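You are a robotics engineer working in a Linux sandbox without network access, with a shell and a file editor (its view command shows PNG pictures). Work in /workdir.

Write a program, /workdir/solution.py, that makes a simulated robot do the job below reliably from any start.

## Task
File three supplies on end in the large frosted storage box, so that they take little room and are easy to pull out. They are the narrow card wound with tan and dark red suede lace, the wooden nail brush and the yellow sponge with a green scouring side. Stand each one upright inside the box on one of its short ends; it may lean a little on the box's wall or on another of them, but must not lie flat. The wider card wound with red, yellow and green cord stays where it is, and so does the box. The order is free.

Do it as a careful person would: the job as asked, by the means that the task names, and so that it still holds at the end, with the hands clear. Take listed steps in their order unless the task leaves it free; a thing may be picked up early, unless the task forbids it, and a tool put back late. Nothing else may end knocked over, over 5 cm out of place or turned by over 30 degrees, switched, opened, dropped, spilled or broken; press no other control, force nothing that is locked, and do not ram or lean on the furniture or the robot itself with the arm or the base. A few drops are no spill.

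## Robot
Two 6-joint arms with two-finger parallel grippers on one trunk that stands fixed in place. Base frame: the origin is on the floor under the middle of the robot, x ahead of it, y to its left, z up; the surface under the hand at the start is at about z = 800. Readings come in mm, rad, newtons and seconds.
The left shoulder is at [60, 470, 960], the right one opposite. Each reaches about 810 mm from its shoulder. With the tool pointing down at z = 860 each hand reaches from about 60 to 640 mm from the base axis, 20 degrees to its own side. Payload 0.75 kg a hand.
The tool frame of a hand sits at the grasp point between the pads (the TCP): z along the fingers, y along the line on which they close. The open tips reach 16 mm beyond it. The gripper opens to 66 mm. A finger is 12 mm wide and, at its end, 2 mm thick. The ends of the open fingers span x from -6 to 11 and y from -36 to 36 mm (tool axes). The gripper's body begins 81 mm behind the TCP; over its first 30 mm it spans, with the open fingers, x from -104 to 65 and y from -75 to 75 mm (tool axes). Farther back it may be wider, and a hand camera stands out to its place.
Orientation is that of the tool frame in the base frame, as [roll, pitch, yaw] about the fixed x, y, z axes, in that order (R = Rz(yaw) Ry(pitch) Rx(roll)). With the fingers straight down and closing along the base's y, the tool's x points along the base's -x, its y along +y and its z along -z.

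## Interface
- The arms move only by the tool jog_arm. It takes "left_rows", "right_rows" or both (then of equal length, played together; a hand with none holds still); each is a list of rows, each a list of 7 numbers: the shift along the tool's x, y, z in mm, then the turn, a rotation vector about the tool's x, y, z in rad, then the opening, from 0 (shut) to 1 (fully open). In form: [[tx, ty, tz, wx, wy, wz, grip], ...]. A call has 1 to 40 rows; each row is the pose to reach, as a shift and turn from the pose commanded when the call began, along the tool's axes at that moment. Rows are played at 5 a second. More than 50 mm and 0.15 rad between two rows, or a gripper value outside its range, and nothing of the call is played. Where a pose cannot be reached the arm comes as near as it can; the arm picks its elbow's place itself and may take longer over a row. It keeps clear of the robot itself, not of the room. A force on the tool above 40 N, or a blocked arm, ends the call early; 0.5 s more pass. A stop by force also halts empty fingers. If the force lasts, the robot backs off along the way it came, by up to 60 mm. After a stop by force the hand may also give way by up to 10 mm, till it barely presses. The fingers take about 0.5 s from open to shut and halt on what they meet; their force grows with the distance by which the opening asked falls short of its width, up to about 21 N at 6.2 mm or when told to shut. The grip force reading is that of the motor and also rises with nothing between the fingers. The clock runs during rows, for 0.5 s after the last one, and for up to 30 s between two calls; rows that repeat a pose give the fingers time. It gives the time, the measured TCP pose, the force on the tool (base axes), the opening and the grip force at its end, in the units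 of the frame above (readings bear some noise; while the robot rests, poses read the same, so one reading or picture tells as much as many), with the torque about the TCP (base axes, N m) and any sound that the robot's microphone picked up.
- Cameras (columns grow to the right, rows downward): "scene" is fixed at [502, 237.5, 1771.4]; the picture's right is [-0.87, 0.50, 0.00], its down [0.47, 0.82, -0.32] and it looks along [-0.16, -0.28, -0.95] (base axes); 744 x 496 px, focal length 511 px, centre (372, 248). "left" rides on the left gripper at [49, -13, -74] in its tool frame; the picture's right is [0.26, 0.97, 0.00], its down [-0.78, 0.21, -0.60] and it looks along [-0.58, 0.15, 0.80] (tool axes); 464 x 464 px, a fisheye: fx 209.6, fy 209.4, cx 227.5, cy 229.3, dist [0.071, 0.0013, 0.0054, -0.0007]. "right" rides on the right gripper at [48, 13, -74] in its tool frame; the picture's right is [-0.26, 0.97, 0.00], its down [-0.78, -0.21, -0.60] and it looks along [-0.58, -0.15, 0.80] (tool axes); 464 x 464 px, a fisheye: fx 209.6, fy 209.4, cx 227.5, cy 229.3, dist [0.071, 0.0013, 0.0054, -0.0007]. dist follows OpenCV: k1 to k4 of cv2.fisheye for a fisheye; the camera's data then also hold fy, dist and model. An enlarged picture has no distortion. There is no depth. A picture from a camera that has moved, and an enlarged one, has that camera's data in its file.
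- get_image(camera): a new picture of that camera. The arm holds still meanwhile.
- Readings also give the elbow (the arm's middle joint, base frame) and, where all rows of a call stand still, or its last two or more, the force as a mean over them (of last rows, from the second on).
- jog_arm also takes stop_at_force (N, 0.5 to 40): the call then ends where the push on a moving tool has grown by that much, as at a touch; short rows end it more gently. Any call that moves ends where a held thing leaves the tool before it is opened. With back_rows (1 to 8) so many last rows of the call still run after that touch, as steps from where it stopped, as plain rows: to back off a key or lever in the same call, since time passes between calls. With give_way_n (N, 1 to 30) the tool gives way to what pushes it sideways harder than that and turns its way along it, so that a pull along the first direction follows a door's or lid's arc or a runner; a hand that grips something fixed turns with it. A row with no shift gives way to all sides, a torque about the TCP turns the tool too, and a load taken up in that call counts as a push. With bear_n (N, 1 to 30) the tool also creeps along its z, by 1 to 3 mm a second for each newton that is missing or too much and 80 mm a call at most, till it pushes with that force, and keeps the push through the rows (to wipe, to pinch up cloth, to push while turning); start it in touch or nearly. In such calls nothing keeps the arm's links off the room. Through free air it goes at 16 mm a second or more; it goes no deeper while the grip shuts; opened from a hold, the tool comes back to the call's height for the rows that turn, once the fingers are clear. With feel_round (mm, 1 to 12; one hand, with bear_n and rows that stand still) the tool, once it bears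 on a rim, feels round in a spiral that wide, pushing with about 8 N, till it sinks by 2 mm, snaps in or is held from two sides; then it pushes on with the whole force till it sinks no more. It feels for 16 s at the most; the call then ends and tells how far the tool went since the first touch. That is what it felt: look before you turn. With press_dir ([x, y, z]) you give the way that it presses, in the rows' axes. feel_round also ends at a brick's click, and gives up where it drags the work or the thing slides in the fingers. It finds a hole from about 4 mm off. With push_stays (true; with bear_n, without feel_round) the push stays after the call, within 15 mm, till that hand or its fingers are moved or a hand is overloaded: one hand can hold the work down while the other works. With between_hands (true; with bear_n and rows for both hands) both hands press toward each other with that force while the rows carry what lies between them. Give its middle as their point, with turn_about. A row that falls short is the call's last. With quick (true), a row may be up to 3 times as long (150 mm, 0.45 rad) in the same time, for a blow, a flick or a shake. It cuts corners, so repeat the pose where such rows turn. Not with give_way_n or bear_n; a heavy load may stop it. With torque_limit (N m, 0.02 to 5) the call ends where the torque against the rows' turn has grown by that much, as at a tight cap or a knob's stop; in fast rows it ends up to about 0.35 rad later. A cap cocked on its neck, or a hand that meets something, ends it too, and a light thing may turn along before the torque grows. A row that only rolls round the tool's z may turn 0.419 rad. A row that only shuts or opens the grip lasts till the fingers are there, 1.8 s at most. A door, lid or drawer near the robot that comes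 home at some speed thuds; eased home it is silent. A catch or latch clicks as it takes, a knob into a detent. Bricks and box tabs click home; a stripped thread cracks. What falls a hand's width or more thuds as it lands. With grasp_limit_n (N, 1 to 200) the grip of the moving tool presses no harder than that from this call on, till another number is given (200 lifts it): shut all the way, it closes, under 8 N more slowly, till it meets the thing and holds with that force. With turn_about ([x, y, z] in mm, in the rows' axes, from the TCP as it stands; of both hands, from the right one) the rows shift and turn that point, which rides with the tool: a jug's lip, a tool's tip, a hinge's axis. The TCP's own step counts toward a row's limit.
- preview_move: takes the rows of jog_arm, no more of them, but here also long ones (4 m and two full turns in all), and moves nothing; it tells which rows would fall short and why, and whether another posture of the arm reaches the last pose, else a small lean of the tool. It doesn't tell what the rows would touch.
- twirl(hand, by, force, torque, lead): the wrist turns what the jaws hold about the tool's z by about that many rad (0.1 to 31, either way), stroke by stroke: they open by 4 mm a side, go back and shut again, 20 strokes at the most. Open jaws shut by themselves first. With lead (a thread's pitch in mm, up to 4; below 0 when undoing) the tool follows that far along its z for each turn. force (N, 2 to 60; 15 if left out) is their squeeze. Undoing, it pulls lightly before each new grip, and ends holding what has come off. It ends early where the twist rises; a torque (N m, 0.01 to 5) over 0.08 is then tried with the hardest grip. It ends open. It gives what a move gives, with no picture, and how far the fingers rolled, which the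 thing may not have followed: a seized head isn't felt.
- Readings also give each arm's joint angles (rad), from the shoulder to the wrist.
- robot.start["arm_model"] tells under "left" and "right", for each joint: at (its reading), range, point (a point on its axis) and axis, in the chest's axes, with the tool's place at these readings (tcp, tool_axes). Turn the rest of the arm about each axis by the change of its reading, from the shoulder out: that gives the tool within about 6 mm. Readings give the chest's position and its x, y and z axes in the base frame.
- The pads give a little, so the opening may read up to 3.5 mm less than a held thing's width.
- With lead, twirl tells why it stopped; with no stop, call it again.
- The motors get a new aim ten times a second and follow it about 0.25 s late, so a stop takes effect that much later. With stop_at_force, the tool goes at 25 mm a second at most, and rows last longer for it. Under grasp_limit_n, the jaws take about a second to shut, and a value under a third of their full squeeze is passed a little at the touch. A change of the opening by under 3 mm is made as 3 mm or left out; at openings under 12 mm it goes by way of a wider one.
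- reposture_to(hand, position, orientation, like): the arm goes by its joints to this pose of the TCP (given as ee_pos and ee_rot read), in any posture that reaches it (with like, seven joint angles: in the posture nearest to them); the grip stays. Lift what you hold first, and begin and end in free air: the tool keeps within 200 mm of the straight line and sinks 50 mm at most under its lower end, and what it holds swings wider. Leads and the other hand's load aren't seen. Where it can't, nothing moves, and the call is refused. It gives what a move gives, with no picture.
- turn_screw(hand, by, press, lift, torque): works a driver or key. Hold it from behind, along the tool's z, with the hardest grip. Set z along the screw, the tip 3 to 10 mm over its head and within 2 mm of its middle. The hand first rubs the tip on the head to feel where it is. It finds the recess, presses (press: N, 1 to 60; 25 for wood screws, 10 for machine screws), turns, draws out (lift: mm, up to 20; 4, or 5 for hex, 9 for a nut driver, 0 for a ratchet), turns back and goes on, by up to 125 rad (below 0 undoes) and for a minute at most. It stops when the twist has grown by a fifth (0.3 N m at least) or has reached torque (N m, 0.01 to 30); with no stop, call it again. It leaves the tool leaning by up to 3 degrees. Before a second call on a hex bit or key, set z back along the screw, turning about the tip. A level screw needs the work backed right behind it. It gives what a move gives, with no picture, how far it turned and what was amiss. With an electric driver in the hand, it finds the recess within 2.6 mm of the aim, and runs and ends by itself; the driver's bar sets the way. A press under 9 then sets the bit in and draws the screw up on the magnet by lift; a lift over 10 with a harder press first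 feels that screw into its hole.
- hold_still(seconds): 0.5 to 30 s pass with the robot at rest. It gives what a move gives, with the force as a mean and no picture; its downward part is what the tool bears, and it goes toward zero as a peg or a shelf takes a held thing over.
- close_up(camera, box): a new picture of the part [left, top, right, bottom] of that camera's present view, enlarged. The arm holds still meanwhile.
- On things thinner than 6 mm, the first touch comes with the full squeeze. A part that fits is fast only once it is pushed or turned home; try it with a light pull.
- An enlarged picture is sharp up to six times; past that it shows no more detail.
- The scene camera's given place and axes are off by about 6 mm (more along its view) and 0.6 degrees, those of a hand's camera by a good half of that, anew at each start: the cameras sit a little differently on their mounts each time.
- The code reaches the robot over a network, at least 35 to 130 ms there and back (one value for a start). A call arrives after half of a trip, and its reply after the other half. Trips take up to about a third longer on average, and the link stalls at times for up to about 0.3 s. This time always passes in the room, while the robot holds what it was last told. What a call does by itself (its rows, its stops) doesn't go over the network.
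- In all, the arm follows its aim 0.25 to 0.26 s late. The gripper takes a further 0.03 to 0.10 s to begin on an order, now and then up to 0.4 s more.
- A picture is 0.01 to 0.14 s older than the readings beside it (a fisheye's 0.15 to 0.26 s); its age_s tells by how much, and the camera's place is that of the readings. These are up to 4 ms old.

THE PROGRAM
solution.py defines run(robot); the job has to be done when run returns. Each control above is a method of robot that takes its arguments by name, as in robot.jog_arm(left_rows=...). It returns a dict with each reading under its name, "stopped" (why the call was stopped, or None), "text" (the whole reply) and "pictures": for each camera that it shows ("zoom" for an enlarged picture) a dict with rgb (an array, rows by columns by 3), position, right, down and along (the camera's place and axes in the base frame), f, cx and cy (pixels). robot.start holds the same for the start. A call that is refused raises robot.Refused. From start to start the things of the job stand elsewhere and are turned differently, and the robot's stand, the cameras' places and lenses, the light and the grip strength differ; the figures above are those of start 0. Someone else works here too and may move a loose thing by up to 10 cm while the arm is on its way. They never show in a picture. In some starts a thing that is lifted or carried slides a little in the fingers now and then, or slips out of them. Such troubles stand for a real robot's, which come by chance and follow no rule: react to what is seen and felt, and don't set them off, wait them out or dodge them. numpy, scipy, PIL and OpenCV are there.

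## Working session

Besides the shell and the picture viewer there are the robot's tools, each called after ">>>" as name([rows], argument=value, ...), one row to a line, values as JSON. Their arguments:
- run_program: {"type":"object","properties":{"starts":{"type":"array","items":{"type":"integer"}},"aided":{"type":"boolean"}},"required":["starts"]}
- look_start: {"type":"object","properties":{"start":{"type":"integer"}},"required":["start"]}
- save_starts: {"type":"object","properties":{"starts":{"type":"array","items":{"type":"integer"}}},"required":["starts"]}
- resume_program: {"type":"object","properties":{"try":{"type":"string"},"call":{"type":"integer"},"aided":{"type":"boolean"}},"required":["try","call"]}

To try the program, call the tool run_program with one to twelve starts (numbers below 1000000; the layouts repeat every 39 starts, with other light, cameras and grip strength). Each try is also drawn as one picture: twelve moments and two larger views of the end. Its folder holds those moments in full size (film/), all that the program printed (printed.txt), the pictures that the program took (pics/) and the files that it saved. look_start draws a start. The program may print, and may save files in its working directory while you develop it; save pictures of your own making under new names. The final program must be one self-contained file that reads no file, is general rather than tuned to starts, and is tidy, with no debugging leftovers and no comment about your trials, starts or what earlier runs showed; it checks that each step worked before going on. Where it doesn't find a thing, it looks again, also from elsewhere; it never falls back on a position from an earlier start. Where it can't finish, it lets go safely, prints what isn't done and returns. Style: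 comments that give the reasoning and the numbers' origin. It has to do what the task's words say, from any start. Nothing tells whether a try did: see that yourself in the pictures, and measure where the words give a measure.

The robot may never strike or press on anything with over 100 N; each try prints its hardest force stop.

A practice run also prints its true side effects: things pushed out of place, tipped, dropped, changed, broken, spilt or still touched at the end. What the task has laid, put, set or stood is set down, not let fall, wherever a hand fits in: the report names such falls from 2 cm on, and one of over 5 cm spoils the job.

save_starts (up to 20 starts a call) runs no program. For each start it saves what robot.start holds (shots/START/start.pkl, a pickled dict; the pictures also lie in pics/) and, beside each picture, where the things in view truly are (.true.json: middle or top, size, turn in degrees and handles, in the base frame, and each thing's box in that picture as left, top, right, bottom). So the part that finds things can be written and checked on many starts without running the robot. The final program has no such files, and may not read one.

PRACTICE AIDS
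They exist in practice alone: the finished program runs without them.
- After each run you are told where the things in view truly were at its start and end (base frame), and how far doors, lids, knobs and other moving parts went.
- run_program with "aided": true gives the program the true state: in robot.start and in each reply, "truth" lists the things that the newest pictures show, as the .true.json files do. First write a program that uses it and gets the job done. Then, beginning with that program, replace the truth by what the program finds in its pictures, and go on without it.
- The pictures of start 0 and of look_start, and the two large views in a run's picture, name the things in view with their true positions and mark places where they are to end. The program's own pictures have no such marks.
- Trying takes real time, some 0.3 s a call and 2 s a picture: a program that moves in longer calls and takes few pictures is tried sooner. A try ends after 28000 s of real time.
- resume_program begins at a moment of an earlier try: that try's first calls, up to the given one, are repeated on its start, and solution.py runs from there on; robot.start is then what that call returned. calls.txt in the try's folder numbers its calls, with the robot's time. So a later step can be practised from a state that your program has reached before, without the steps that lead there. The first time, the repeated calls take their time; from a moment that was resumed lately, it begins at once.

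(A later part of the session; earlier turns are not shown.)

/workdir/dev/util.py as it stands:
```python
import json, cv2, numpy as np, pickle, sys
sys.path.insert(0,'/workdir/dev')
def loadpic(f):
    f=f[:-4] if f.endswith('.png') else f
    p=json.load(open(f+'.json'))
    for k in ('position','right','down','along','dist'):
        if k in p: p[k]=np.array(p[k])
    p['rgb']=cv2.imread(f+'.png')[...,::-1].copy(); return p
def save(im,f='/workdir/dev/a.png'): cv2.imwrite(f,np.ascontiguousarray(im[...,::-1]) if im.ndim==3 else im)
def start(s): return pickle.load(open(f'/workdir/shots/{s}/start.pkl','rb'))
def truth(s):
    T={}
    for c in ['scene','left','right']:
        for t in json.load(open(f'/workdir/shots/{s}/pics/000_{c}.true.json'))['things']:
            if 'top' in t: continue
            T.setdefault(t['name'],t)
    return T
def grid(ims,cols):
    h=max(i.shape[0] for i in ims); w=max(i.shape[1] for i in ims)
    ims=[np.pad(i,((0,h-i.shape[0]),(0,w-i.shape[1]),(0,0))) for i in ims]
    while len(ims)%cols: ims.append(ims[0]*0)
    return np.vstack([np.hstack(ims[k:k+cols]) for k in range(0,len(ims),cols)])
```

```bash
cd /workdir/dev; cat p3.py
```

```text
# ---------------------------------------------------------------- one arm

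class Hand:
    """One arm with its gripper and camera.

    Moves are planned in the joints, because that is where the friction is: a
    joint rests up to BAND short of its aim, to either side of a steady sag.
    Aiming past the goal by that much brings the tool to about a millimetre.
    """
    JOINTS = [0, 1, 3, 4, 5, 6]    # the third of the seven readings never moves
    BAND = np.array([2.5, 16, 6, 3, 3, 3]) * 1e-3    # rad, measured by reversing each joint
    SAG = np.array([0, 22, 7, 0, 0, 0]) * 1e-3       # rad, a first guess; each move corrects it

    def __init__(self, robot, side):
        self.robot, self.side = robot, side
        self.sign = 1 if side == "left" else -1
        start = robot.start
        model = start["arm_model"][side]
        chest = pose(np.transpose(start["chest axes"]), start["chest position"])
        self.zero, self.limits, points, axes = (
            np.array(model[key])[self.JOINTS] for key in ("at", "range", "point", "axis"))
        self.points, self.axes = apply(chest, points), [unit(chest[:3, :3] @ a) for a in axes]
        self.tool = chest @ frame(model["tcp"], model["tool_axes"][2], np.array(model["tool_axes"][0]))
        # The camera on the tool, as the task gives it; `calibrate` corrects it.
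        self.mount = frame((48.5, -12.9 * self.sign, -73.9), (-0.577, 0.153 * self.sign, 0.802),
                           np.array([0.256 * self.sign, 0.967, 0]))
        self.mount_support = 0.5
        self.skew = np.eye(3)    # the turn from the tool as read to the tool as it is; see `level`
        self.read(start)
        self.sag, self.aim, self.opening = self.SAG, self.q - self.SAG, 1.0

    def read(self, reply):
        self.reading = pose(Rotation.from_euler("xyz", reply[self.side + "_ee_rot"]).as_matrix(),
                            reply[self.side + "_ee_pos"])
        self.q = np.array(reply[self.side + "_joint angles"])[self.JOINTS]
        self.width = reply[self.side + "_width"]
        self.grip_force = reply[self.side + "_gripper_force"]

    def as_read(self, T):
        return pose(self.skew.T @ T[:3, :3], T[:3, 3])

    @property
    def pose(self):
        return pose(self.skew @ self.reading[:3, :3], self.reading[:3, 3])

    def level(self, seen, twist):
        """Learns that the tool, and so a thing `seen` from it, is truly turned by `twist` more.

        The readings err by degrees in turn but only by millimetres in place,
        so the correction is a turn about the TCP.  Gives the thing's pose anew.
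        """
        self.skew = rot(twist) @ self.skew
        return turn(twist, self.reading[:3, 3]) @ seen

    # -- kinematics

    def forward(self, q):
        """The tool's pose and its Jacobian, with 1 rad counted as 200 mm."""
        T, points, axes = np.eye(4), [], []
        for point, axis, angle in zip(self.points, self.axes, q - self.zero):
            points.append(apply(T, point))
            axes.append(T[:3, :3] @ axis)
            T = T @ turn(axis * angle, point)
        T = T @ self.tool
        return T, np.hstack([np.cross(axes, T[:3, 3] - np.array(points)), 200 * np.array(axes)]).T

    def inverse(self, goal, q):
        """Joint angles near q for a pose as read, and by how much they miss it."""
        for _ in range(60):
            T, J = self.forward(q)
            miss = np.r_[goal[:3, 3] - T[:3, 3], 200 * rotvec(goal @ inv(T))]
            if np.linalg.norm(miss) < 0.05:
                break
            step = np.linalg.solve(J.T @ J + 25 * np.eye(6), J.T @ miss)
            q = q + step * min(1, 0.4 / np.abs(step).max())
        return q, np.linalg.norm(miss)

    def posture(self, goal, bend=0.4):
        """The elbow-up joint angles for a pose, or None if it is out of reach.
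        An elbow bent by less than `bend` (rad) counts as that, too: a straight
        one magnifies every correction, and the friction in the force reading."""
        wrist = apply(goal, (0, 0, -200)) - self.points[1]    # the wrist is 200 mm behind the TCP
        heading = np.arctan2(wrist[1], wrist[0]) * self.axes[0][2]
        q, miss = self.inverse(self.as_read(goal), np.array([heading, 0.2, 1.5, 0, 1.2, 0]))
        q[5] = (q[5] + np.pi) % (2 * np.pi) - np.pi
        return q if miss < 1 and q[2] > bend and (q == self.allowed(q))[:5].all() else None

    def allowed(self, q):
        # The last joint lacks 10 degrees of a full turn; a grasp can bear half of that.
        return np.clip(q, self.limits[:, 0] + 0.015, self.limits[:, 1] - 0.015)

    def leaned(self, goal):
        """The pose, with the wrist leaned toward the shoulder as little as brings it within easy reach."""
        axis = unit(np.cross(goal[:3, 3] - self.points[1], UP))
        for degrees in range(0, 50, 4):
            T = turn(axis * np.radians(degrees), goal[:3, 3]) @ goal
            if self.posture(T, 0.9) is not None:
                return T
        raise Trouble(f"it is out of the {self.side} arm's reach")

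    def easiest(self, goals, roll):
        """Of equally good poses, the one with the last joint nearest to `roll`."""
        postures = [(abs(q[5] - roll), k) for k, goal in enumerate(goals)
                    if (q := self.posture(goal)) is not None]
        if not postures:
            raise Trouble(f"it is out of the {self.side} arm's reach")
        return min(postures)[1]

    # -- moving

    def send(self, aims, **options):
        """Has the joints aim at these angles, one after the other."""
        for k in range(0, len(aims), 40):
            back = inv(self.forward(self.aim)[0])
            steps = [back @ self.forward(aim)[0] for aim in aims[k:k + 40]]
            rows = [[float(v) for v in (*T[:3, 3], *rotvec(T), self.opening)] for T in steps]
            reply = self.robot.jog_arm(**{self.side + "_rows": rows}, **options)
            self.read(reply)
            if reply["stopped"]:
                self.aim = self.q - self.sag    # after a stop the robot holds the arm where it is
                raise Trouble(reply["stopped"])
            self.aim = aims[k:k + 40][-1]

    def follow(self, path, **options):
        """Goes through these joint angles."""
        begin = last = self.q
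        lag, aims = self.q - self.aim, []
        for q in map(self.allowed, path):
            moves = np.abs(q - last) > 0.0012    # less than that is noise in the readings
            lag = np.where(moves, self.sag - self.BAND * np.sign(q - last), lag)
            last = np.where(moves, q, last)
            aims.append(last - lag)
        self.send(aims + aims[-1:], **options)    # the last one twice, for the arm to catch up
        # A joint that came in from one side rests at that edge of its band,
        # which tells its sag; the others only bound it.
        path = [begin, *path]
        way, run = np.sign(path[-1] - path[-2]), path[-1] - path[max(0, len(path) - 4)]
        at_edge = (run * way > 0.006) & (np.abs(self.q - begin) > 0.003)
        lag = self.q - self.aim
        self.sag = np.where(at_edge, lag + self.BAND * way,
                            np.clip(self.sag, lag - self.BAND, lag + self.BAND))

    def line(self, goal, step=25, **options):
        """Straight to a pose.  Rows are 25 mm and 0.09 rad at most, which
        leaves room under the row's limit for a joint to cross its band."""
        here, goal = self.reading, self.as_read(goal)
        way, twist = goal[:3, 3] - here[:3, 3], rotvec(goal @ inv(here))
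        count = int(max(np.linalg.norm(way) / step, np.linalg.norm(twist) / 0.09)) + 1
        model_error = self.forward(self.q)[0] @ inv(here)
        path = [self.q]
        for share in np.arange(1, count + 1) / count:
            q, miss = self.inverse(model_error @ shift(*way * share) @ turn(twist * share, here[:3, 3]) @ here,
                                   path[-1])
            if miss > 5:
                raise Trouble(f"it is out of the {self.side} arm's reach")
            path.append(q)
        self.follow(path[1:], **options)

    def settle(self, goal, within=1.5):
        """Corrects until the TCP is that near (mm; or along each tool axis).
        A small step scatters by about a millimetre, so a few may be needed."""
        for _ in range(6):
            if (np.abs(inv(goal) @ self.pose)[:3, 3] < within).all():
                break
            self.line(goal)

    def swing(self, goal):
        """To a far pose by the joints, so that none runs into its limit.  For free air."""
        q = self.posture(goal)
        if q is None:
            raise Trouble(f"it is out of the {self.side} arm's reach")
        fine = [self.forward(at)[0] for at in np.linspace(self.q, q, 31)]
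        longest = np.max([apart(a, b) for a, b in zip(fine, fine[1:])], 0)
        self.follow(list(np.linspace(self.q, q, int(30 * max(longest / (25, 5.2))) + 2)[1:]))

    def lower(self, goal):
        """Steps down until what it holds stands, which should be at about `goal`.

        The force reading is mostly friction and feigns touches.  A step that
        falls short by more than half does not.  The soft joints then press
        with a few newtons, and that is taken back.
        """
        while (height := self.pose[2, 3]) > goal[2, 3] - 12:
            aim, sag = self.aim, self.sag
            self.line(shift(z=height - 5 - goal[2, 3]) @ goal, 2.6)
            if self.pose[2, 3] > height - 2:
                self.send([aim] * 2)
                self.sag = sag
                return

    def rise(self, height):
        if self.reading[2, 3] < height - 5:
            self.line(self.leaned(shift(z=height - self.reading[2, 3]) @ self.pose))

    def grip(self, width, force=None):
        """Sets the opening (mm), and waits the second that the jaws need."""
        self.opening = min(1.0, width / 66)
        self.send([self.aim] * 4, **({"grasp_limit_n": force} if force else {}))

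    @property
    def holds(self):
        # Jaws that are still closing read no force; shut on nothing, no width and under 4 N.
        return self.opening == 0 and self.grip_force > 1.2 and self.width + self.grip_force > 6

    # -- seeing

    def picture(self):
        return self.robot.get_image(camera=self.side)["pictures"][self.side]

    def look(self):
        return View(self.picture(), self.pose @ self.mount).without(fingers(self.width), self.pose)

    def calibrate(self):
        """The camera sits some millimetres off its given place.  Its picture of the
        open, empty fingertips against the light bench tells where it truly is."""
        if self.mount_support > 0.85:    # less means that something dark was behind them
            return

        def edges(view, T):
            lines = view.silhouette(fingertips(self.width), T, 0.8)
            ends = [apply(inv(T), points)[:, 2] > -6 for points, _ in lines]
            return [Edge((points[end], ways[end]), DARK, 0.4) for (points, ways), end in zip(lines, ends)]

        tool, support = fit(View(self.picture(), self.mount), edges, np.eye(4), 3.5, 0.3, slide=16)
        if support > self.mount_support:
            self.mount, self.mount_support = inv(tool) @ self.mount, support
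```

```bash
cd /workdir/dev; cat p4.py
```

```text
# ---------------------------------------------------------------- the job

# The card goes first because its sharp outline shows how the hands truly sit;
# the brush, wood against wood, relies on that.
SUPPLIES = (Card, Sponge, Brush)
TRIES = 5        # for each supply
TRAVEL = 1045    # TCP height at which a thing hanging 105 mm below clears those in the box


def in_slot(supply, lean):
    """A supply's pose in the box, its face (the card's label, the brush's back) away from the wall."""
    distance, aside = supply.slot
    upright = frame((Box.end_wall + distance, aside, Box.floor), X, UP)
    return upright @ turned(Y, lean) @ shift(-supply.ends[0])


class Job:
    def __init__(self, robot):
        self.robot = robot
        self.left, self.right = Hand(robot, "left"), Hand(robot, "right")
        self.first_scene = None
        self.box = None            # as last found on the bench
        self.box_by_hand = None    # as the right hand sees it
        self.standing = {}         # supply: its pose in the box's frame
        self.link = None           # takes poses seen by the left hand to those seen by the right
        self.link_skews = None     # the hands' skews for which that holds
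        self.refuge = {}           # hand: the tool pose at which it can set down what it holds

    # -- finding things

    def park(self, hand):
        """Out of the scene camera's way, beside the robot's own shoulder."""
        hand.rise(975)    # the fingertips then pass 40 mm over the tallest supply in the box
        place = frame((290, 640 * hand.sign, 1060), DOWN, np.array([-0.8, -0.6 * hand.sign, 0]))
        if apart(hand.pose, place)[0] > 30:
            hand.swing(place)
            hand.calibrate()

    def views(self):
        """Views of the bench: the scene camera's, then the hands' own from three places."""
        self.park(self.left)
        self.park(self.right)
        scene = View(self.robot.get_image(camera="scene")["pictures"]["scene"])
        self.first_scene = self.first_scene or scene
        yield scene
        for hand, y in ((self.right, -200), (self.left, 120), (self.left, 360)):
            hand.swing(hand.leaned(frame((330, y, 1060), DOWN, -X)))
            view = hand.look()
            self.park(hand)
            yield view

    def enlarged(self, view, place):
        """A close-up 480 mm wide: at 0.65 mm a pixel the shapes are true to a pixel or two."""
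        if view.fisheye:
            return view
        size = np.array(view.seen.shape[::-1])
        span = size * min(1, view.pixels(480, place) / size[0])
        corner = np.clip(view.project(place[:3, 3] + 20 * UP) - span / 2, 0, size - span)
        reply = self.robot.close_up(camera="scene", box=[int(v) for v in (*corner, *(corner + span))])
        return View(reply["pictures"]["zoom"])

    def without_standing(self, view, box, but=None):
        for supply, place in self.standing.items():
            if supply is not but:
                view = view.without(supply.solids, box @ place, 5)
        return view

    def find_box(self):
        for view in self.views():
            for place in spot_box(view, 3):
                close = self.enlarged(view, place)
                box, support = fit(close, Box.edges, place, (12, 12, 2), (0.3, 0.3, 3),
                                   slide=close.pixels(13, place), spin=3)
                if support > 0.45:
                    self.box = frame(box[:3, 3], UP, box[:3, 0] * np.sign(box[1, 0]))
                    return
        raise Trouble("the box is not to be seen")

    def identify(self, view, supply, place, rests, yaws):
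        """The best fit of a supply lying near `place`: support, bench pose, Rest."""
        view = self.without_standing(view, self.box)
        fits = []
        for rest in rests:
            for yaw in yaws:
                found, support = fit(view, supply.edges, place @ turned(UP, yaw) @ rest.pose,
                                     (15, 15, 3), (0.5, 0.5, 10), slide=view.pixels(20, place), spin=12)
                fits.append((support, found @ inv(rest.pose), rest))
        return max(fits, key=lambda entry: entry[0])

    def find(self, supply):
        """Where a supply lies now: the pose of the bench under it, and its Rest."""
        for view in self.views():
            clear = self.without_standing(view, self.box)
            places = spot_supply(clear, supply, 3)
            searches = [(place, supply.rests[:1], (-15, 15)) for place in places]
            # A thing that has fallen may lie any way up, and shows as a change.
            if not view.fisheye:
                places = spot_changes(clear, self.first_scene, 4) + places
            searches += [(place, supply.rests, range(0, 180 if supply.symmetric else 360, 30)) for place in places]
            best = (0.5,)
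            for place, rests, yaws in searches:
                found = self.identify(self.enlarged(view, place), supply, place, rests, yaws)
                best = max(best, found, key=lambda entry: entry[0])
                if best[0] > 0.6:
                    break
            if len(best) > 1:
                return best[1:]
        raise Trouble("it is not to be seen")

    def see(self, hand, supply, guess, move, tilt, hidden=None, least=0.4, **search):
        """Where the hand's camera puts a supply that should be near `guess`."""
        view = hand.look()
        found, support = fit(view.without(*hidden, 6) if hidden else view,
                             supply.edges, guess, move, tilt, **search)
        if support < least:
            raise Trouble(f"the {hand.side} hand does not see it where it should be")
        return found

    def see_box(self, view, move, tilt, **search):
        """Corrects box_by_hand from a view of the right hand's."""
        light = view.field(LIGHT)
        view = view.masked(light < np.percentile(light, 80) - 1.3)    # the black gripper has no colour to go by
        found, support = fit(self.without_standing(view, self.box_by_hand), Box.edges, self.box_by_hand,
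                             move, tilt, pivot=self.right.pose[:3, 3], **search)
        if support < 0.35:
            raise Trouble("the right hand does not see the box where it should be")
        self.box_by_hand = found
        return found

    def locate_box(self):
        """Finds the box, and then how the right hand sees it from above."""
        right = self.right
        self.box_by_hand = None
        self.find_box()
        box = pose(self.box[:3, :3], (*self.box[:2, 3], BENCH_Z))
        right.swing(right.leaned(box @ frame((-40, -10, 260), DOWN, Y)))
        right.calibrate()
        self.box_by_hand = box
        seen = self.see_box(right.look(), 8, 4, slide=30, spin=8)
        self.box_by_hand = right.level(seen, rotvec(box @ inv(seen)))

    # -- picking up

    def grasp_over_rim(self, supply, bench, rest):
        """The grasp, in the frame of the bench under the supply, tipped as little
        as lets the gripper's body (its size is from the task) pass over the rim."""
        body = np.array([[x, y, -81] for x in np.linspace(-104, 65, 12) for y in np.linspace(-75, 75, 11)])
        options = []
        for pitch in range(-12, 13, 3):
            for roll in range(-6, 7, 2):
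                grasp = (frame((supply.waist, 0, rest.grasp + 0.5 * abs(roll)), DOWN, X)
                         @ turned(Y, pitch) @ turned(X, roll))
                points = apply(bench @ grasp, body)
                near = np.abs(Box.outside(self.box, points)) < 15
                depth = max(bench[2, 3] + Box.height + 4 - points[near, 2], default=0)
                options.append((10 * max(depth, 0) + abs(pitch) + 2 * abs(roll), grasp))
        return min(options, key=lambda entry: entry[0])[1]

    def pick(self, hand, supply, bench, rest):
        """Takes a lying supply from above; gives its pose in the tool's frame."""
        # A supply with two like ends is taken whichever way spares the wrist;
        # 1.5 rad is where the left one has to be for handing over.
        turns = (0, 180) if supply.symmetric else (0,)
        flip = turns[hand.easiest([bench @ turned(UP, a) @ frame((0, 0, 60), DOWN, X) for a in turns], 1.5)]
        bench = bench @ turned(UP, flip)
        grasp = self.grasp_over_rim(supply, bench, rest)
        clear = rest.height + 16 + 5 - grasp[2, 3]    # tips, 16 mm beyond the TCP, just over its top

        def look(move, tilt, **search):
            """It lies level, so a tilt that the camera sees in it is the hand's own."""
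            tilt = tilt if supply.shows_tilt else 0.5
            seen = self.see(hand, supply, bench @ rest.pose, move, (tilt, tilt, 4), least=0.55,
                            pivot=hand.pose[:3, 3], **search) @ inv(rest.pose)
            return hand.level(seen, np.cross(seen[:3, 2], UP))

        hand.swing(hand.leaned(shift(z=TRAVEL - 30 - BENCH_Z - grasp[2, 3]) @ bench @ grasp))
        hand.line(hand.leaned(shift(z=clear + 60) @ bench @ grasp))
        hand.calibrate()
        bench = look(8, 4, slide=36, spin=10)
        hand.grip(min(66, rest.width + 18))    # no wider than needed, for the neighbours' sake
        margin = np.clip((hand.width - rest.width) / 2 - 0.3, 0.7, 2)
        for _ in range(6):
            above = shift(z=clear) @ bench @ grasp
            hand.line(above, 10)
            hand.settle(above, (3, margin, 3))
            bench = look(4, 2, slide=14, spin=4)
            above = shift(z=clear) @ bench @ grasp
            off = inv(above) @ hand.pose
            if abs(off[1, 3]) < margin + 0.3 and abs(off[0, 3]) < 5 and apart(above, hand.pose)[1] < 2.5:
                goal = pose(hand.pose[:3, :3], (bench @ grasp)[:3, 3])
                hand.line(goal, 4)
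                if hand.pose[2, 3] > goal[2, 3] + 2:
                    hand.line(goal)
                if hand.pose[2, 3] < goal[2, 3] + 6:
                    break
        else:
            raise Trouble("the fingers do not get down beside it")
        held = inv(hand.pose) @ bench @ rest.pose
        self.refuge[hand] = hand.pose
        hand.grip(0, supply.squeeze)
        if not 0.7 * rest.width < hand.width < rest.width + 4:
            raise Trouble("the fingers did not close on its sides")
        hand.line(shift(z=50) @ hand.pose, 10)
        return inv(hand.pose) @ self.see(hand, supply, hand.pose @ held, 3, 2, slide=10, spin=4)

    # -- handing over

    def hand_over(self, supply, held):
        """Passes a supply from left to right; gives its pose in the right tool's frame."""
        left, right = self.left, self.right
        # Both tools point 45 degrees down at each other, where both arms reach well.
        offer = shift(380, 100, 960) @ turned(UP, -8) @ frame((0, 0, 0), (0, -1, -1), UP)
        left.rise(TRAVEL - 60)
        if self.link is not None:
            left.skew, right.skew = self.link_skews
        left.swing(offer)
        left.settle(offer, 3)
        seen = self.see(left, supply, left.pose @ held, 3, 2, slide=10, spin=4)
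        held = inv(left.pose) @ seen

        short = supply.ends[1] + 16 + 20    # the fingertips wait 20 mm short of its top end
        if self.link is None:
            # Raised by 45 mm, the right camera sees the same face as the left one,
            # from 35 degrees above it and against the bench.
            lookout = frame((short, 0, 0), -X, -held[2, :3]) @ shift(45)
            thing = seen
            right.swing(thing @ shift(40) @ lookout)
            for move, tilt, slide in ((8, 3, 24), (3, 2, 8)):
                right.line(thing @ lookout, 10)
                thing = self.see(right, supply, thing, move, tilt, (fingers(left.width), thing @ inv(held)),
                                 least=0.55, slide=slide, spin=2 * tilt)
            self.link, self.link_skews = thing @ inv(seen), (left.skew, right.skew)
        thing = self.link @ seen
        sides = (Y, -Y) if supply.across is UP else (UP,)    # where its camera goes; not on the bristles' side
        grasps = [frame(supply.pinch, -X, side) for side in sides]
        grasp = grasps[right.easiest([thing @ grasp for grasp in grasps], 0.7)]
        right.swing(thing @ shift(short + 20 - supply.pinch[0]) @ grasp)
        right.line(thing @ shift(short - supply.pinch[0]) @ grasp, 10)
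        right.line(thing @ grasp, 8)
        right.settle(thing @ grasp, 2)
        right.grip(0, supply.squeeze)
        if not (right.holds and supply.pinched[0] <= right.width <= supply.pinched[1]):
            raise Trouble("the right fingers missed it")

        left.grip(66)
        self.refuge[right] = self.box_by_hand @ frame((0, 0, supply.pinch[0] - supply.ends[0]), DOWN, Y)
        left.line(left.pose @ shift(z=-30), 6)
        seen = self.see(left, supply, seen, 4, 2, (fingers(right.width), inv(self.link) @ right.pose),
                        slide=14, spin=4)
        left.line(shift(y=110, z=70) @ left.pose)
        # The flat pads centre the thing and turn it square to themselves.
        held = inv(right.pose) @ self.link @ seen
        axis = held[:3, :3] @ supply.across
        held = turn(np.cross(axis, Y) * np.sign(axis[1])) @ held
        held[1, 3] = 0
        return held

    # -- standing it up

    def stand(self, supply, held):
        right = self.right
        # The card and the sponge may face either way, which spares the wrist.
        rolls = [turned(X, roll) for roll in ((0, 180) if supply.across is UP else (0,))]
        places = [in_slot(supply, supply.leans[0]) @ roll for roll in rolls]
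        way = right.easiest([self.box_by_hand @ place @ inv(held) for place in places], 0.5)

        def goal(height):
            return shift(z=height) @ self.box_by_hand @ places[way] @ inv(held)

        def look(move, tilt, **search):
            """Corrects the box's pose, and gives the supply's in the fingers: it may have slid."""
            view = right.look()
            tool = right.pose
            # Between flat pads it can only shift along them and turn about their axis.
            slid, support = fit(View(view.picture, right.mount).without(fingers(right.width), np.eye(4)),
                                supply.edges, held, (3, 0.5, 3), (0.5, 5, 0.5),
                                slide=14, spin=3, pivot=np.zeros(3))
            now = slid if support > 0.6 else held
            self.see_box(view.without(supply.solids, tool @ now, 8), move, tilt, **search)
            return now

        right.line(shift(y=-40, z=TRAVEL - right.pose[2, 3]) @ right.pose)
        right.swing(goal(140))
        held = look(8, 1.5, slide=24, spin=3)
        right.line(goal(140))
        right.line(goal(40), 15)
        held = look(3, 0.7, slide=8)
        right.line(goal(30), 5)
        right.settle(goal(30), (2, 1.2, 4) if supply.across is UP else (1.2, 2, 4))
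        right.line(goal(17), 4)
        right.lower(goal(0))
        right.grip(right.width + (7 if supply is Card else 16))    # the wall is close behind the card
        right.line(shift(z=42) @ right.pose, 4)
        self.standing[supply] = in_slot(supply, supply.leans[1]) @ rolls[way]

    def inspect(self):
        """Looks at the slots from their open side, and forgets what does not stand there."""
        right = self.right
        right.rise(TRAVEL)
        right.grip(66)
        right.swing(right.leaned(self.box_by_hand @ frame((-10, 0, 245), DOWN, X)))
        view = right.look()
        box = self.see_box(view, 8, 1.5, slide=24, spin=3)
        for supply, place in list(self.standing.items()):
            found, support = fit(self.without_standing(view, box, but=supply), supply.edges, box @ place,
                                 (5, 5, 2), 4, slide=12, spin=6, pivot=apply(box @ place, (supply.ends[0], 0, 0)))
            self.standing[supply] = inv(box) @ found
            if support < 0.45 or found[2, 0] < np.cos(np.radians(25)):
                print(f"{supply.name}: it does not stand")
                del self.standing[supply]

    # -- the whole job

    def let_go(self):
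        """After a failed step, leaves both hands open and clear, with nothing let fall."""
        left, right = self.left, self.right
        for hand in (left, right):
            hand.grip(hand.opening * 66)
        for hand in (right, left):
            if not hand.holds or (hand is right and left.holds):
                hand.grip(min(66, hand.width + 16))
                hand.line(hand.leaned(hand.pose @ shift(z=-50)), 10)
                hand.grip(66)
                self.park(hand)
        for hand in (left, right):
            if hand.holds:
                refuge = self.refuge[hand]
                if apart(hand.pose, refuge)[0] > 60:
                    hand.rise(TRAVEL)
                    hand.swing(hand.leaned(shift(z=TRAVEL - refuge[2, 3]) @ refuge))
                    hand.line(shift(z=30) @ refuge, 15)
                hand.lower(refuge)
                hand.grip(min(66, hand.width + 16))
                hand.line(hand.leaned(shift(z=50) @ hand.pose), 10)
                hand.grip(66)

    def file(self, supply):
        if self.box_by_hand is None:
            self.locate_box()
        held = self.pick(self.left, supply, *self.find(supply))
        self.stand(supply, self.hand_over(supply, held))
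        self.inspect()

    def work(self):
        tries = dict.fromkeys(SUPPLIES, TRIES)
        while waiting := [supply for supply in SUPPLIES if supply not in self.standing and tries[supply]]:
            supply = waiting[0]
            tries[supply] -= 1
            try:
                self.file(supply)
            except (Trouble, self.robot.Refused) as why:
                print(f"{supply.name}: {why}")
                self.let_go()
                self.box_by_hand = None


def run(robot):
    Job(robot).work()
```

```bash
cd /workdir/dev; cat dbg.py; cat sm.py; cat mk.sh; cat ov.py; ls; ls ../runs
```

```text
# ======================= dev only
import pickle, sys, traceback, time
np.set_printoptions(suppress=True, linewidth=200)
_N = [0]; _CALLS = [0]; _TRUTH = {}; _JOB = []
def _tr():
    out = []
    for k, t in _TRUTH.items():
        if k == 'sponge':
            c = np.array(t['corners']); out.append(f"S{[int(v) for v in t['centre']]} top{t['top_z']:.0f}")
        else: out.append(f"{k[0].upper() if k[0]!='s' else 'C'}{[int(v) for v in t['centre']]} y{t['yaw']:.0f} t{t['tilt']}")
    _TRUTH.clear()
    return ' '.join(out).replace(', ', ',')
class _Robot:
    def __init__(s, r): s._r = r; s.start = r.start; s.Refused = r.Refused
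    def __getattr__(s, k):
        def call(**kw):
            r = getattr(s._r, k)(**kw); _CALLS[0] += 1
            if k in ('get_image', 'close_up'):
                _TRUTH.clear()
                for t in r.get('truth') or []:
                    if t['name'] in ('sponge', 'nail brush', 'suede lace card', 'frosted storage box') and 'centre' in t: _TRUTH[t['name']] = t
            elif r.get('stopped') and 'as much as was asked' not in r['stopped']: print(f'      [{_CALLS[0]}] STOP', r['stopped'][:300])
            if k == 'jog_arm':
                for line in r['text'].split('\n'):
                    if any(w in line for w in ('sound', 'thud', 'heard', 'short')): print(f'      [{_CALLS[0]}]', line[:160])
            return r
        return call
_fit = fit
def fit(view, edges, guess, move, tilt, **kw):
    T, sc = _fit(view, edges, guess, move, tilt, **kw)
    f = sys._getframe(1); names = []
    while f and len(names) < 2:
        if f.f_code.co_name not in ('see', 'look', 'see_box', 'wrapped'): names.append(f.f_code.co_name)
        f = f.f_back
    who = getattr(edges, '__self__', None); who = who.__name__ if who else 'tips'
    if names[0] == 'identify': return T, sc
    _N[0] += 1
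    pickle.dump(dict(pic=view.picture, camera=view.camera, seen=view.seen, who=who, guess=guess, T=T, sc=sc, args=(move, tilt), kw=kw, truth=dict(_TRUTH),
                     hands={h.side: (h.pose, h.width, h.mount) for h in (_JOB[0].left, _JOB[0].right)}), open(f'v{_N[0]:03d}_{names[0]}_{who}.pkl', 'wb'))
    print(f'   {_N[0]:2d} [{_CALLS[0]}] {names[0]} {who} {sc:.2f}', (T[:3, 3] - guess[:3, 3]).round(1), np.degrees(rotvec(T @ inv(guess))).round(1), _tr() if names[0] in ('inspect',) and _TRUTH else '')
    return T, sc
def _wrap(cls, name, after):
    old = getattr(cls, name)
    def wrapped(self, *a, **k):
        r = old(self, *a, **k); after(self, r, *a, **k); return r
    setattr(cls, name, wrapped)
def _ident(s, r, view, supply, place, rests, yaws):
    _N[0] += 1
    pickle.dump(dict(pic=view.picture, camera=view.camera, seen=view.seen, who=supply.__name__, guess=place, T=r[1] @ r[2].pose, sc=r[0], truth=dict(_TRUTH)), open(f'v{_N[0]:03d}_identify_{supply.__name__}.pkl', 'wb'))
    print(f'   {_N[0]:2d} identify {supply.__name__} {r[0]:.2f} rest {supply.rests.index(r[2])}', r[1][:3, 3].round(), round(np.degrees(rotvec(r[1])[2])))
_wrap(Job, 'identify', _ident)
_wrap(Job, 'find_box', lambda s, r: pickle.dump(s.first_scene.picture, open('scene.pkl', 'wb')))
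_wrap(Hand, 'grip', lambda s, r, w, force=None: w == 0 and print(f'      [{_CALLS[0]}] {s.side} shut', s.width, s.grip_force))
_settle = Hand.settle
def settle(s, goal, within=1.5):
    n = _CALLS[0]; _settle(s, goal, within); print('      settle', _CALLS[0] - n, (inv(goal) @ s.pose)[:3, 3].round(1))
Hand.settle = settle
def _held(tag):
    def f(s, r, *a):
        print(f'  {tag} -> ', r[:3, 3].round(1), 'axis', r[:3, 0].round(3), r[:3, 2].round(3))
    return f
_wrap(Job, 'pick', _held('picked')); _wrap(Job, 'hand_over', _held('handed'))
_line = Hand.line; _STEPS = []
def line(s, goal, step=25, **o):
    z = s.pose[2, 3]; _line(s, goal, step, **o)
    if step == 2.6: _STEPS.append(round(float(z - s.pose[2, 3]), 1))
    if step == 4 and s.opening > 0.5 and goal[2, 3] < z - 10: print(f'      [{_CALLS[0]}] down', (s.pose[:3, 3] - goal[:3, 3]).round(1))
Hand.line = line
def _low(s, r, goal):
    s.picture(); print('      lower', _STEPS, (s.pose[:3, 3] - goal[:3, 3]).round(1), _tr()); _STEPS.clear()
_wrap(Hand, 'lower', _low)
def run(robot):
    sys.stdout = open('out.txt', 'w', buffering=1)
    job = Job(_Robot(robot)); _JOB.append(job)
    try: job.work()
    except Exception: traceback.print_exc(file=sys.stdout)
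    print('END', [s.__name__ for s in job.standing])
import sys,glob,re,pickle,collections
import numpy as np
for d in sorted(glob.glob(f'/workdir/runs/{sys.argv[1]}*'),key=lambda d:(d.split('/')[-1][:3],int(d.split('start')[1]))):
    L=open(d+'/out.txt').read().split('\n'); low=collections.defaultdict(list); print('==',d.split('/')[-1])
    for l in L:
        m=re.match(r'\s+(\d+) (?:\[\d+\] )?(\w+) (\w+) (\d\.\d\d)',l)
        if m: low[m[2][:4]+m[3][0:2]].append(float(m[4]))
        elif l and not l.startswith(' ') or 'STOP' in l or 'thud' in l or 'sound' in l or 'File' in l: print('  ',l[:230])
    print('   min',' '.join(f'{k}:{min(v):.2f}'[:].replace('0.','.')+(f'x{len(v)}' if k[:4] in('pick','iden') else '') for k,v in low.items()))
    t=[l for l in L if 'inspect Box' in l]
    if t: print('  ',t[-1][t[-1].rfind('] C[')+2:])
cd /workdir/dev; cat p1.py p2.py p3.py p4.py > final.py; cat final.py dbg.py $1 > ../solution.py; python3 -m py_compile ../solution.py
from util import *
import glob,os
exec(open('/workdir/dev/final.py').read())
def load(f):
    e=pickle.load(open(f,'rb')); v=View(e['pic'],e['camera']); v.seen=e['seen']; return e,v
def draw(v,edges,T,im,k,col=(255,0,255)):
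    for c in edges(v,T):
        if len(c.points):
            uv=v.project(c.points)
            for (a,b),ok in zip(uv,sample(v.seen,uv)): cv2.circle(im,(int(round((a+.5)*k-.5)),int(round((b+.5)*k-.5))),1,col if ok else (0,255,255),-1)
def over(f,size,T=None):
    e,v=load(f); T=e['T'] if T is None else T; k=2
    im=cv2.resize(v.picture['rgb'],None,fx=k,fy=k,interpolation=cv2.INTER_CUBIC)
    if e['who']!='tips':
        S=globals()[e['who']]; draw(v,S.edges,T,im,k); uv=np.vstack([v.project(c.points) for c in S.edges(v,T)])*k
        uv=np.clip(uv,0,im.shape[1::-1]); c=(uv.max(0)+uv.min(0))/2; h=max((uv.max(0)-uv.min(0)).max()*0.62,size/2)
        im=cv2.getRectSubPix(im,(int(2*h),)*2,tuple(map(float,c)))
    im=cv2.resize(im,(size,size),interpolation=cv2.INTER_AREA); cv2.putText(im,f.split('/')[-2].split('start')[1]+' '+os.path.basename(f)[1:-4]+f" {e['sc']:.2f}",(4,16),0,0.5,(0,0,255),2); return im
if __name__=='__main__':
    cols=int(sys.argv[2]); size=int(sys.argv[3])
    save(grid([over(f,size) for run in sorted(glob.glob(f'/workdir/runs/{sys.argv[1]}*')) for a in sys.argv[4:] for f in sorted(glob.glob(f'{run}/v{int(a):03d}_*.pkl' if a.isdigit() else f'{run}/v*_{a}*.pkl'))],cols))
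a.png
dbg.py
det.py
e1.py
e2.py
e3.py
e4.py
e5.py
e6.py
e7.py
exp.py
final.py
lib0.py
m0.png
m12.png
m18.png
m24.png
m30.png
m36.png
m6.png
mk.sh
models.py
mont.py
mot.py
ov.py
p1.py
p2.py
p3.py
p4.py
patches.pkl
sheet.py
sm.py
summ.py
t1.py
t10.py
t11.py
t12.py
t13.py
t14.py
t2.py
t20.py
t21.py
t22.py
t23.py
t24.py
t25.py
t3.py
t4.py
t5.py
t6.py
t7.py
t8.py
t9.py
util.py
vis.py
003_start0
004_start0
005_start0
006_start0
006_start4
007_start0
007_start1
007_start23
007_start4
007_start6
007_start9
008_start0
009_start0
010_start0
011_start0
012_start1
013_start0
014_start0
015_start0
016_start1
016_start2
016_start3
016_start4
016_start5
016_start6
017_start13
018_start1
018_start2
018_start3
018_start4
018_start5
018_start6
019_start5
```

```bash
cd /workdir/dev; sh mk.sh
```

```text
(no output)
```

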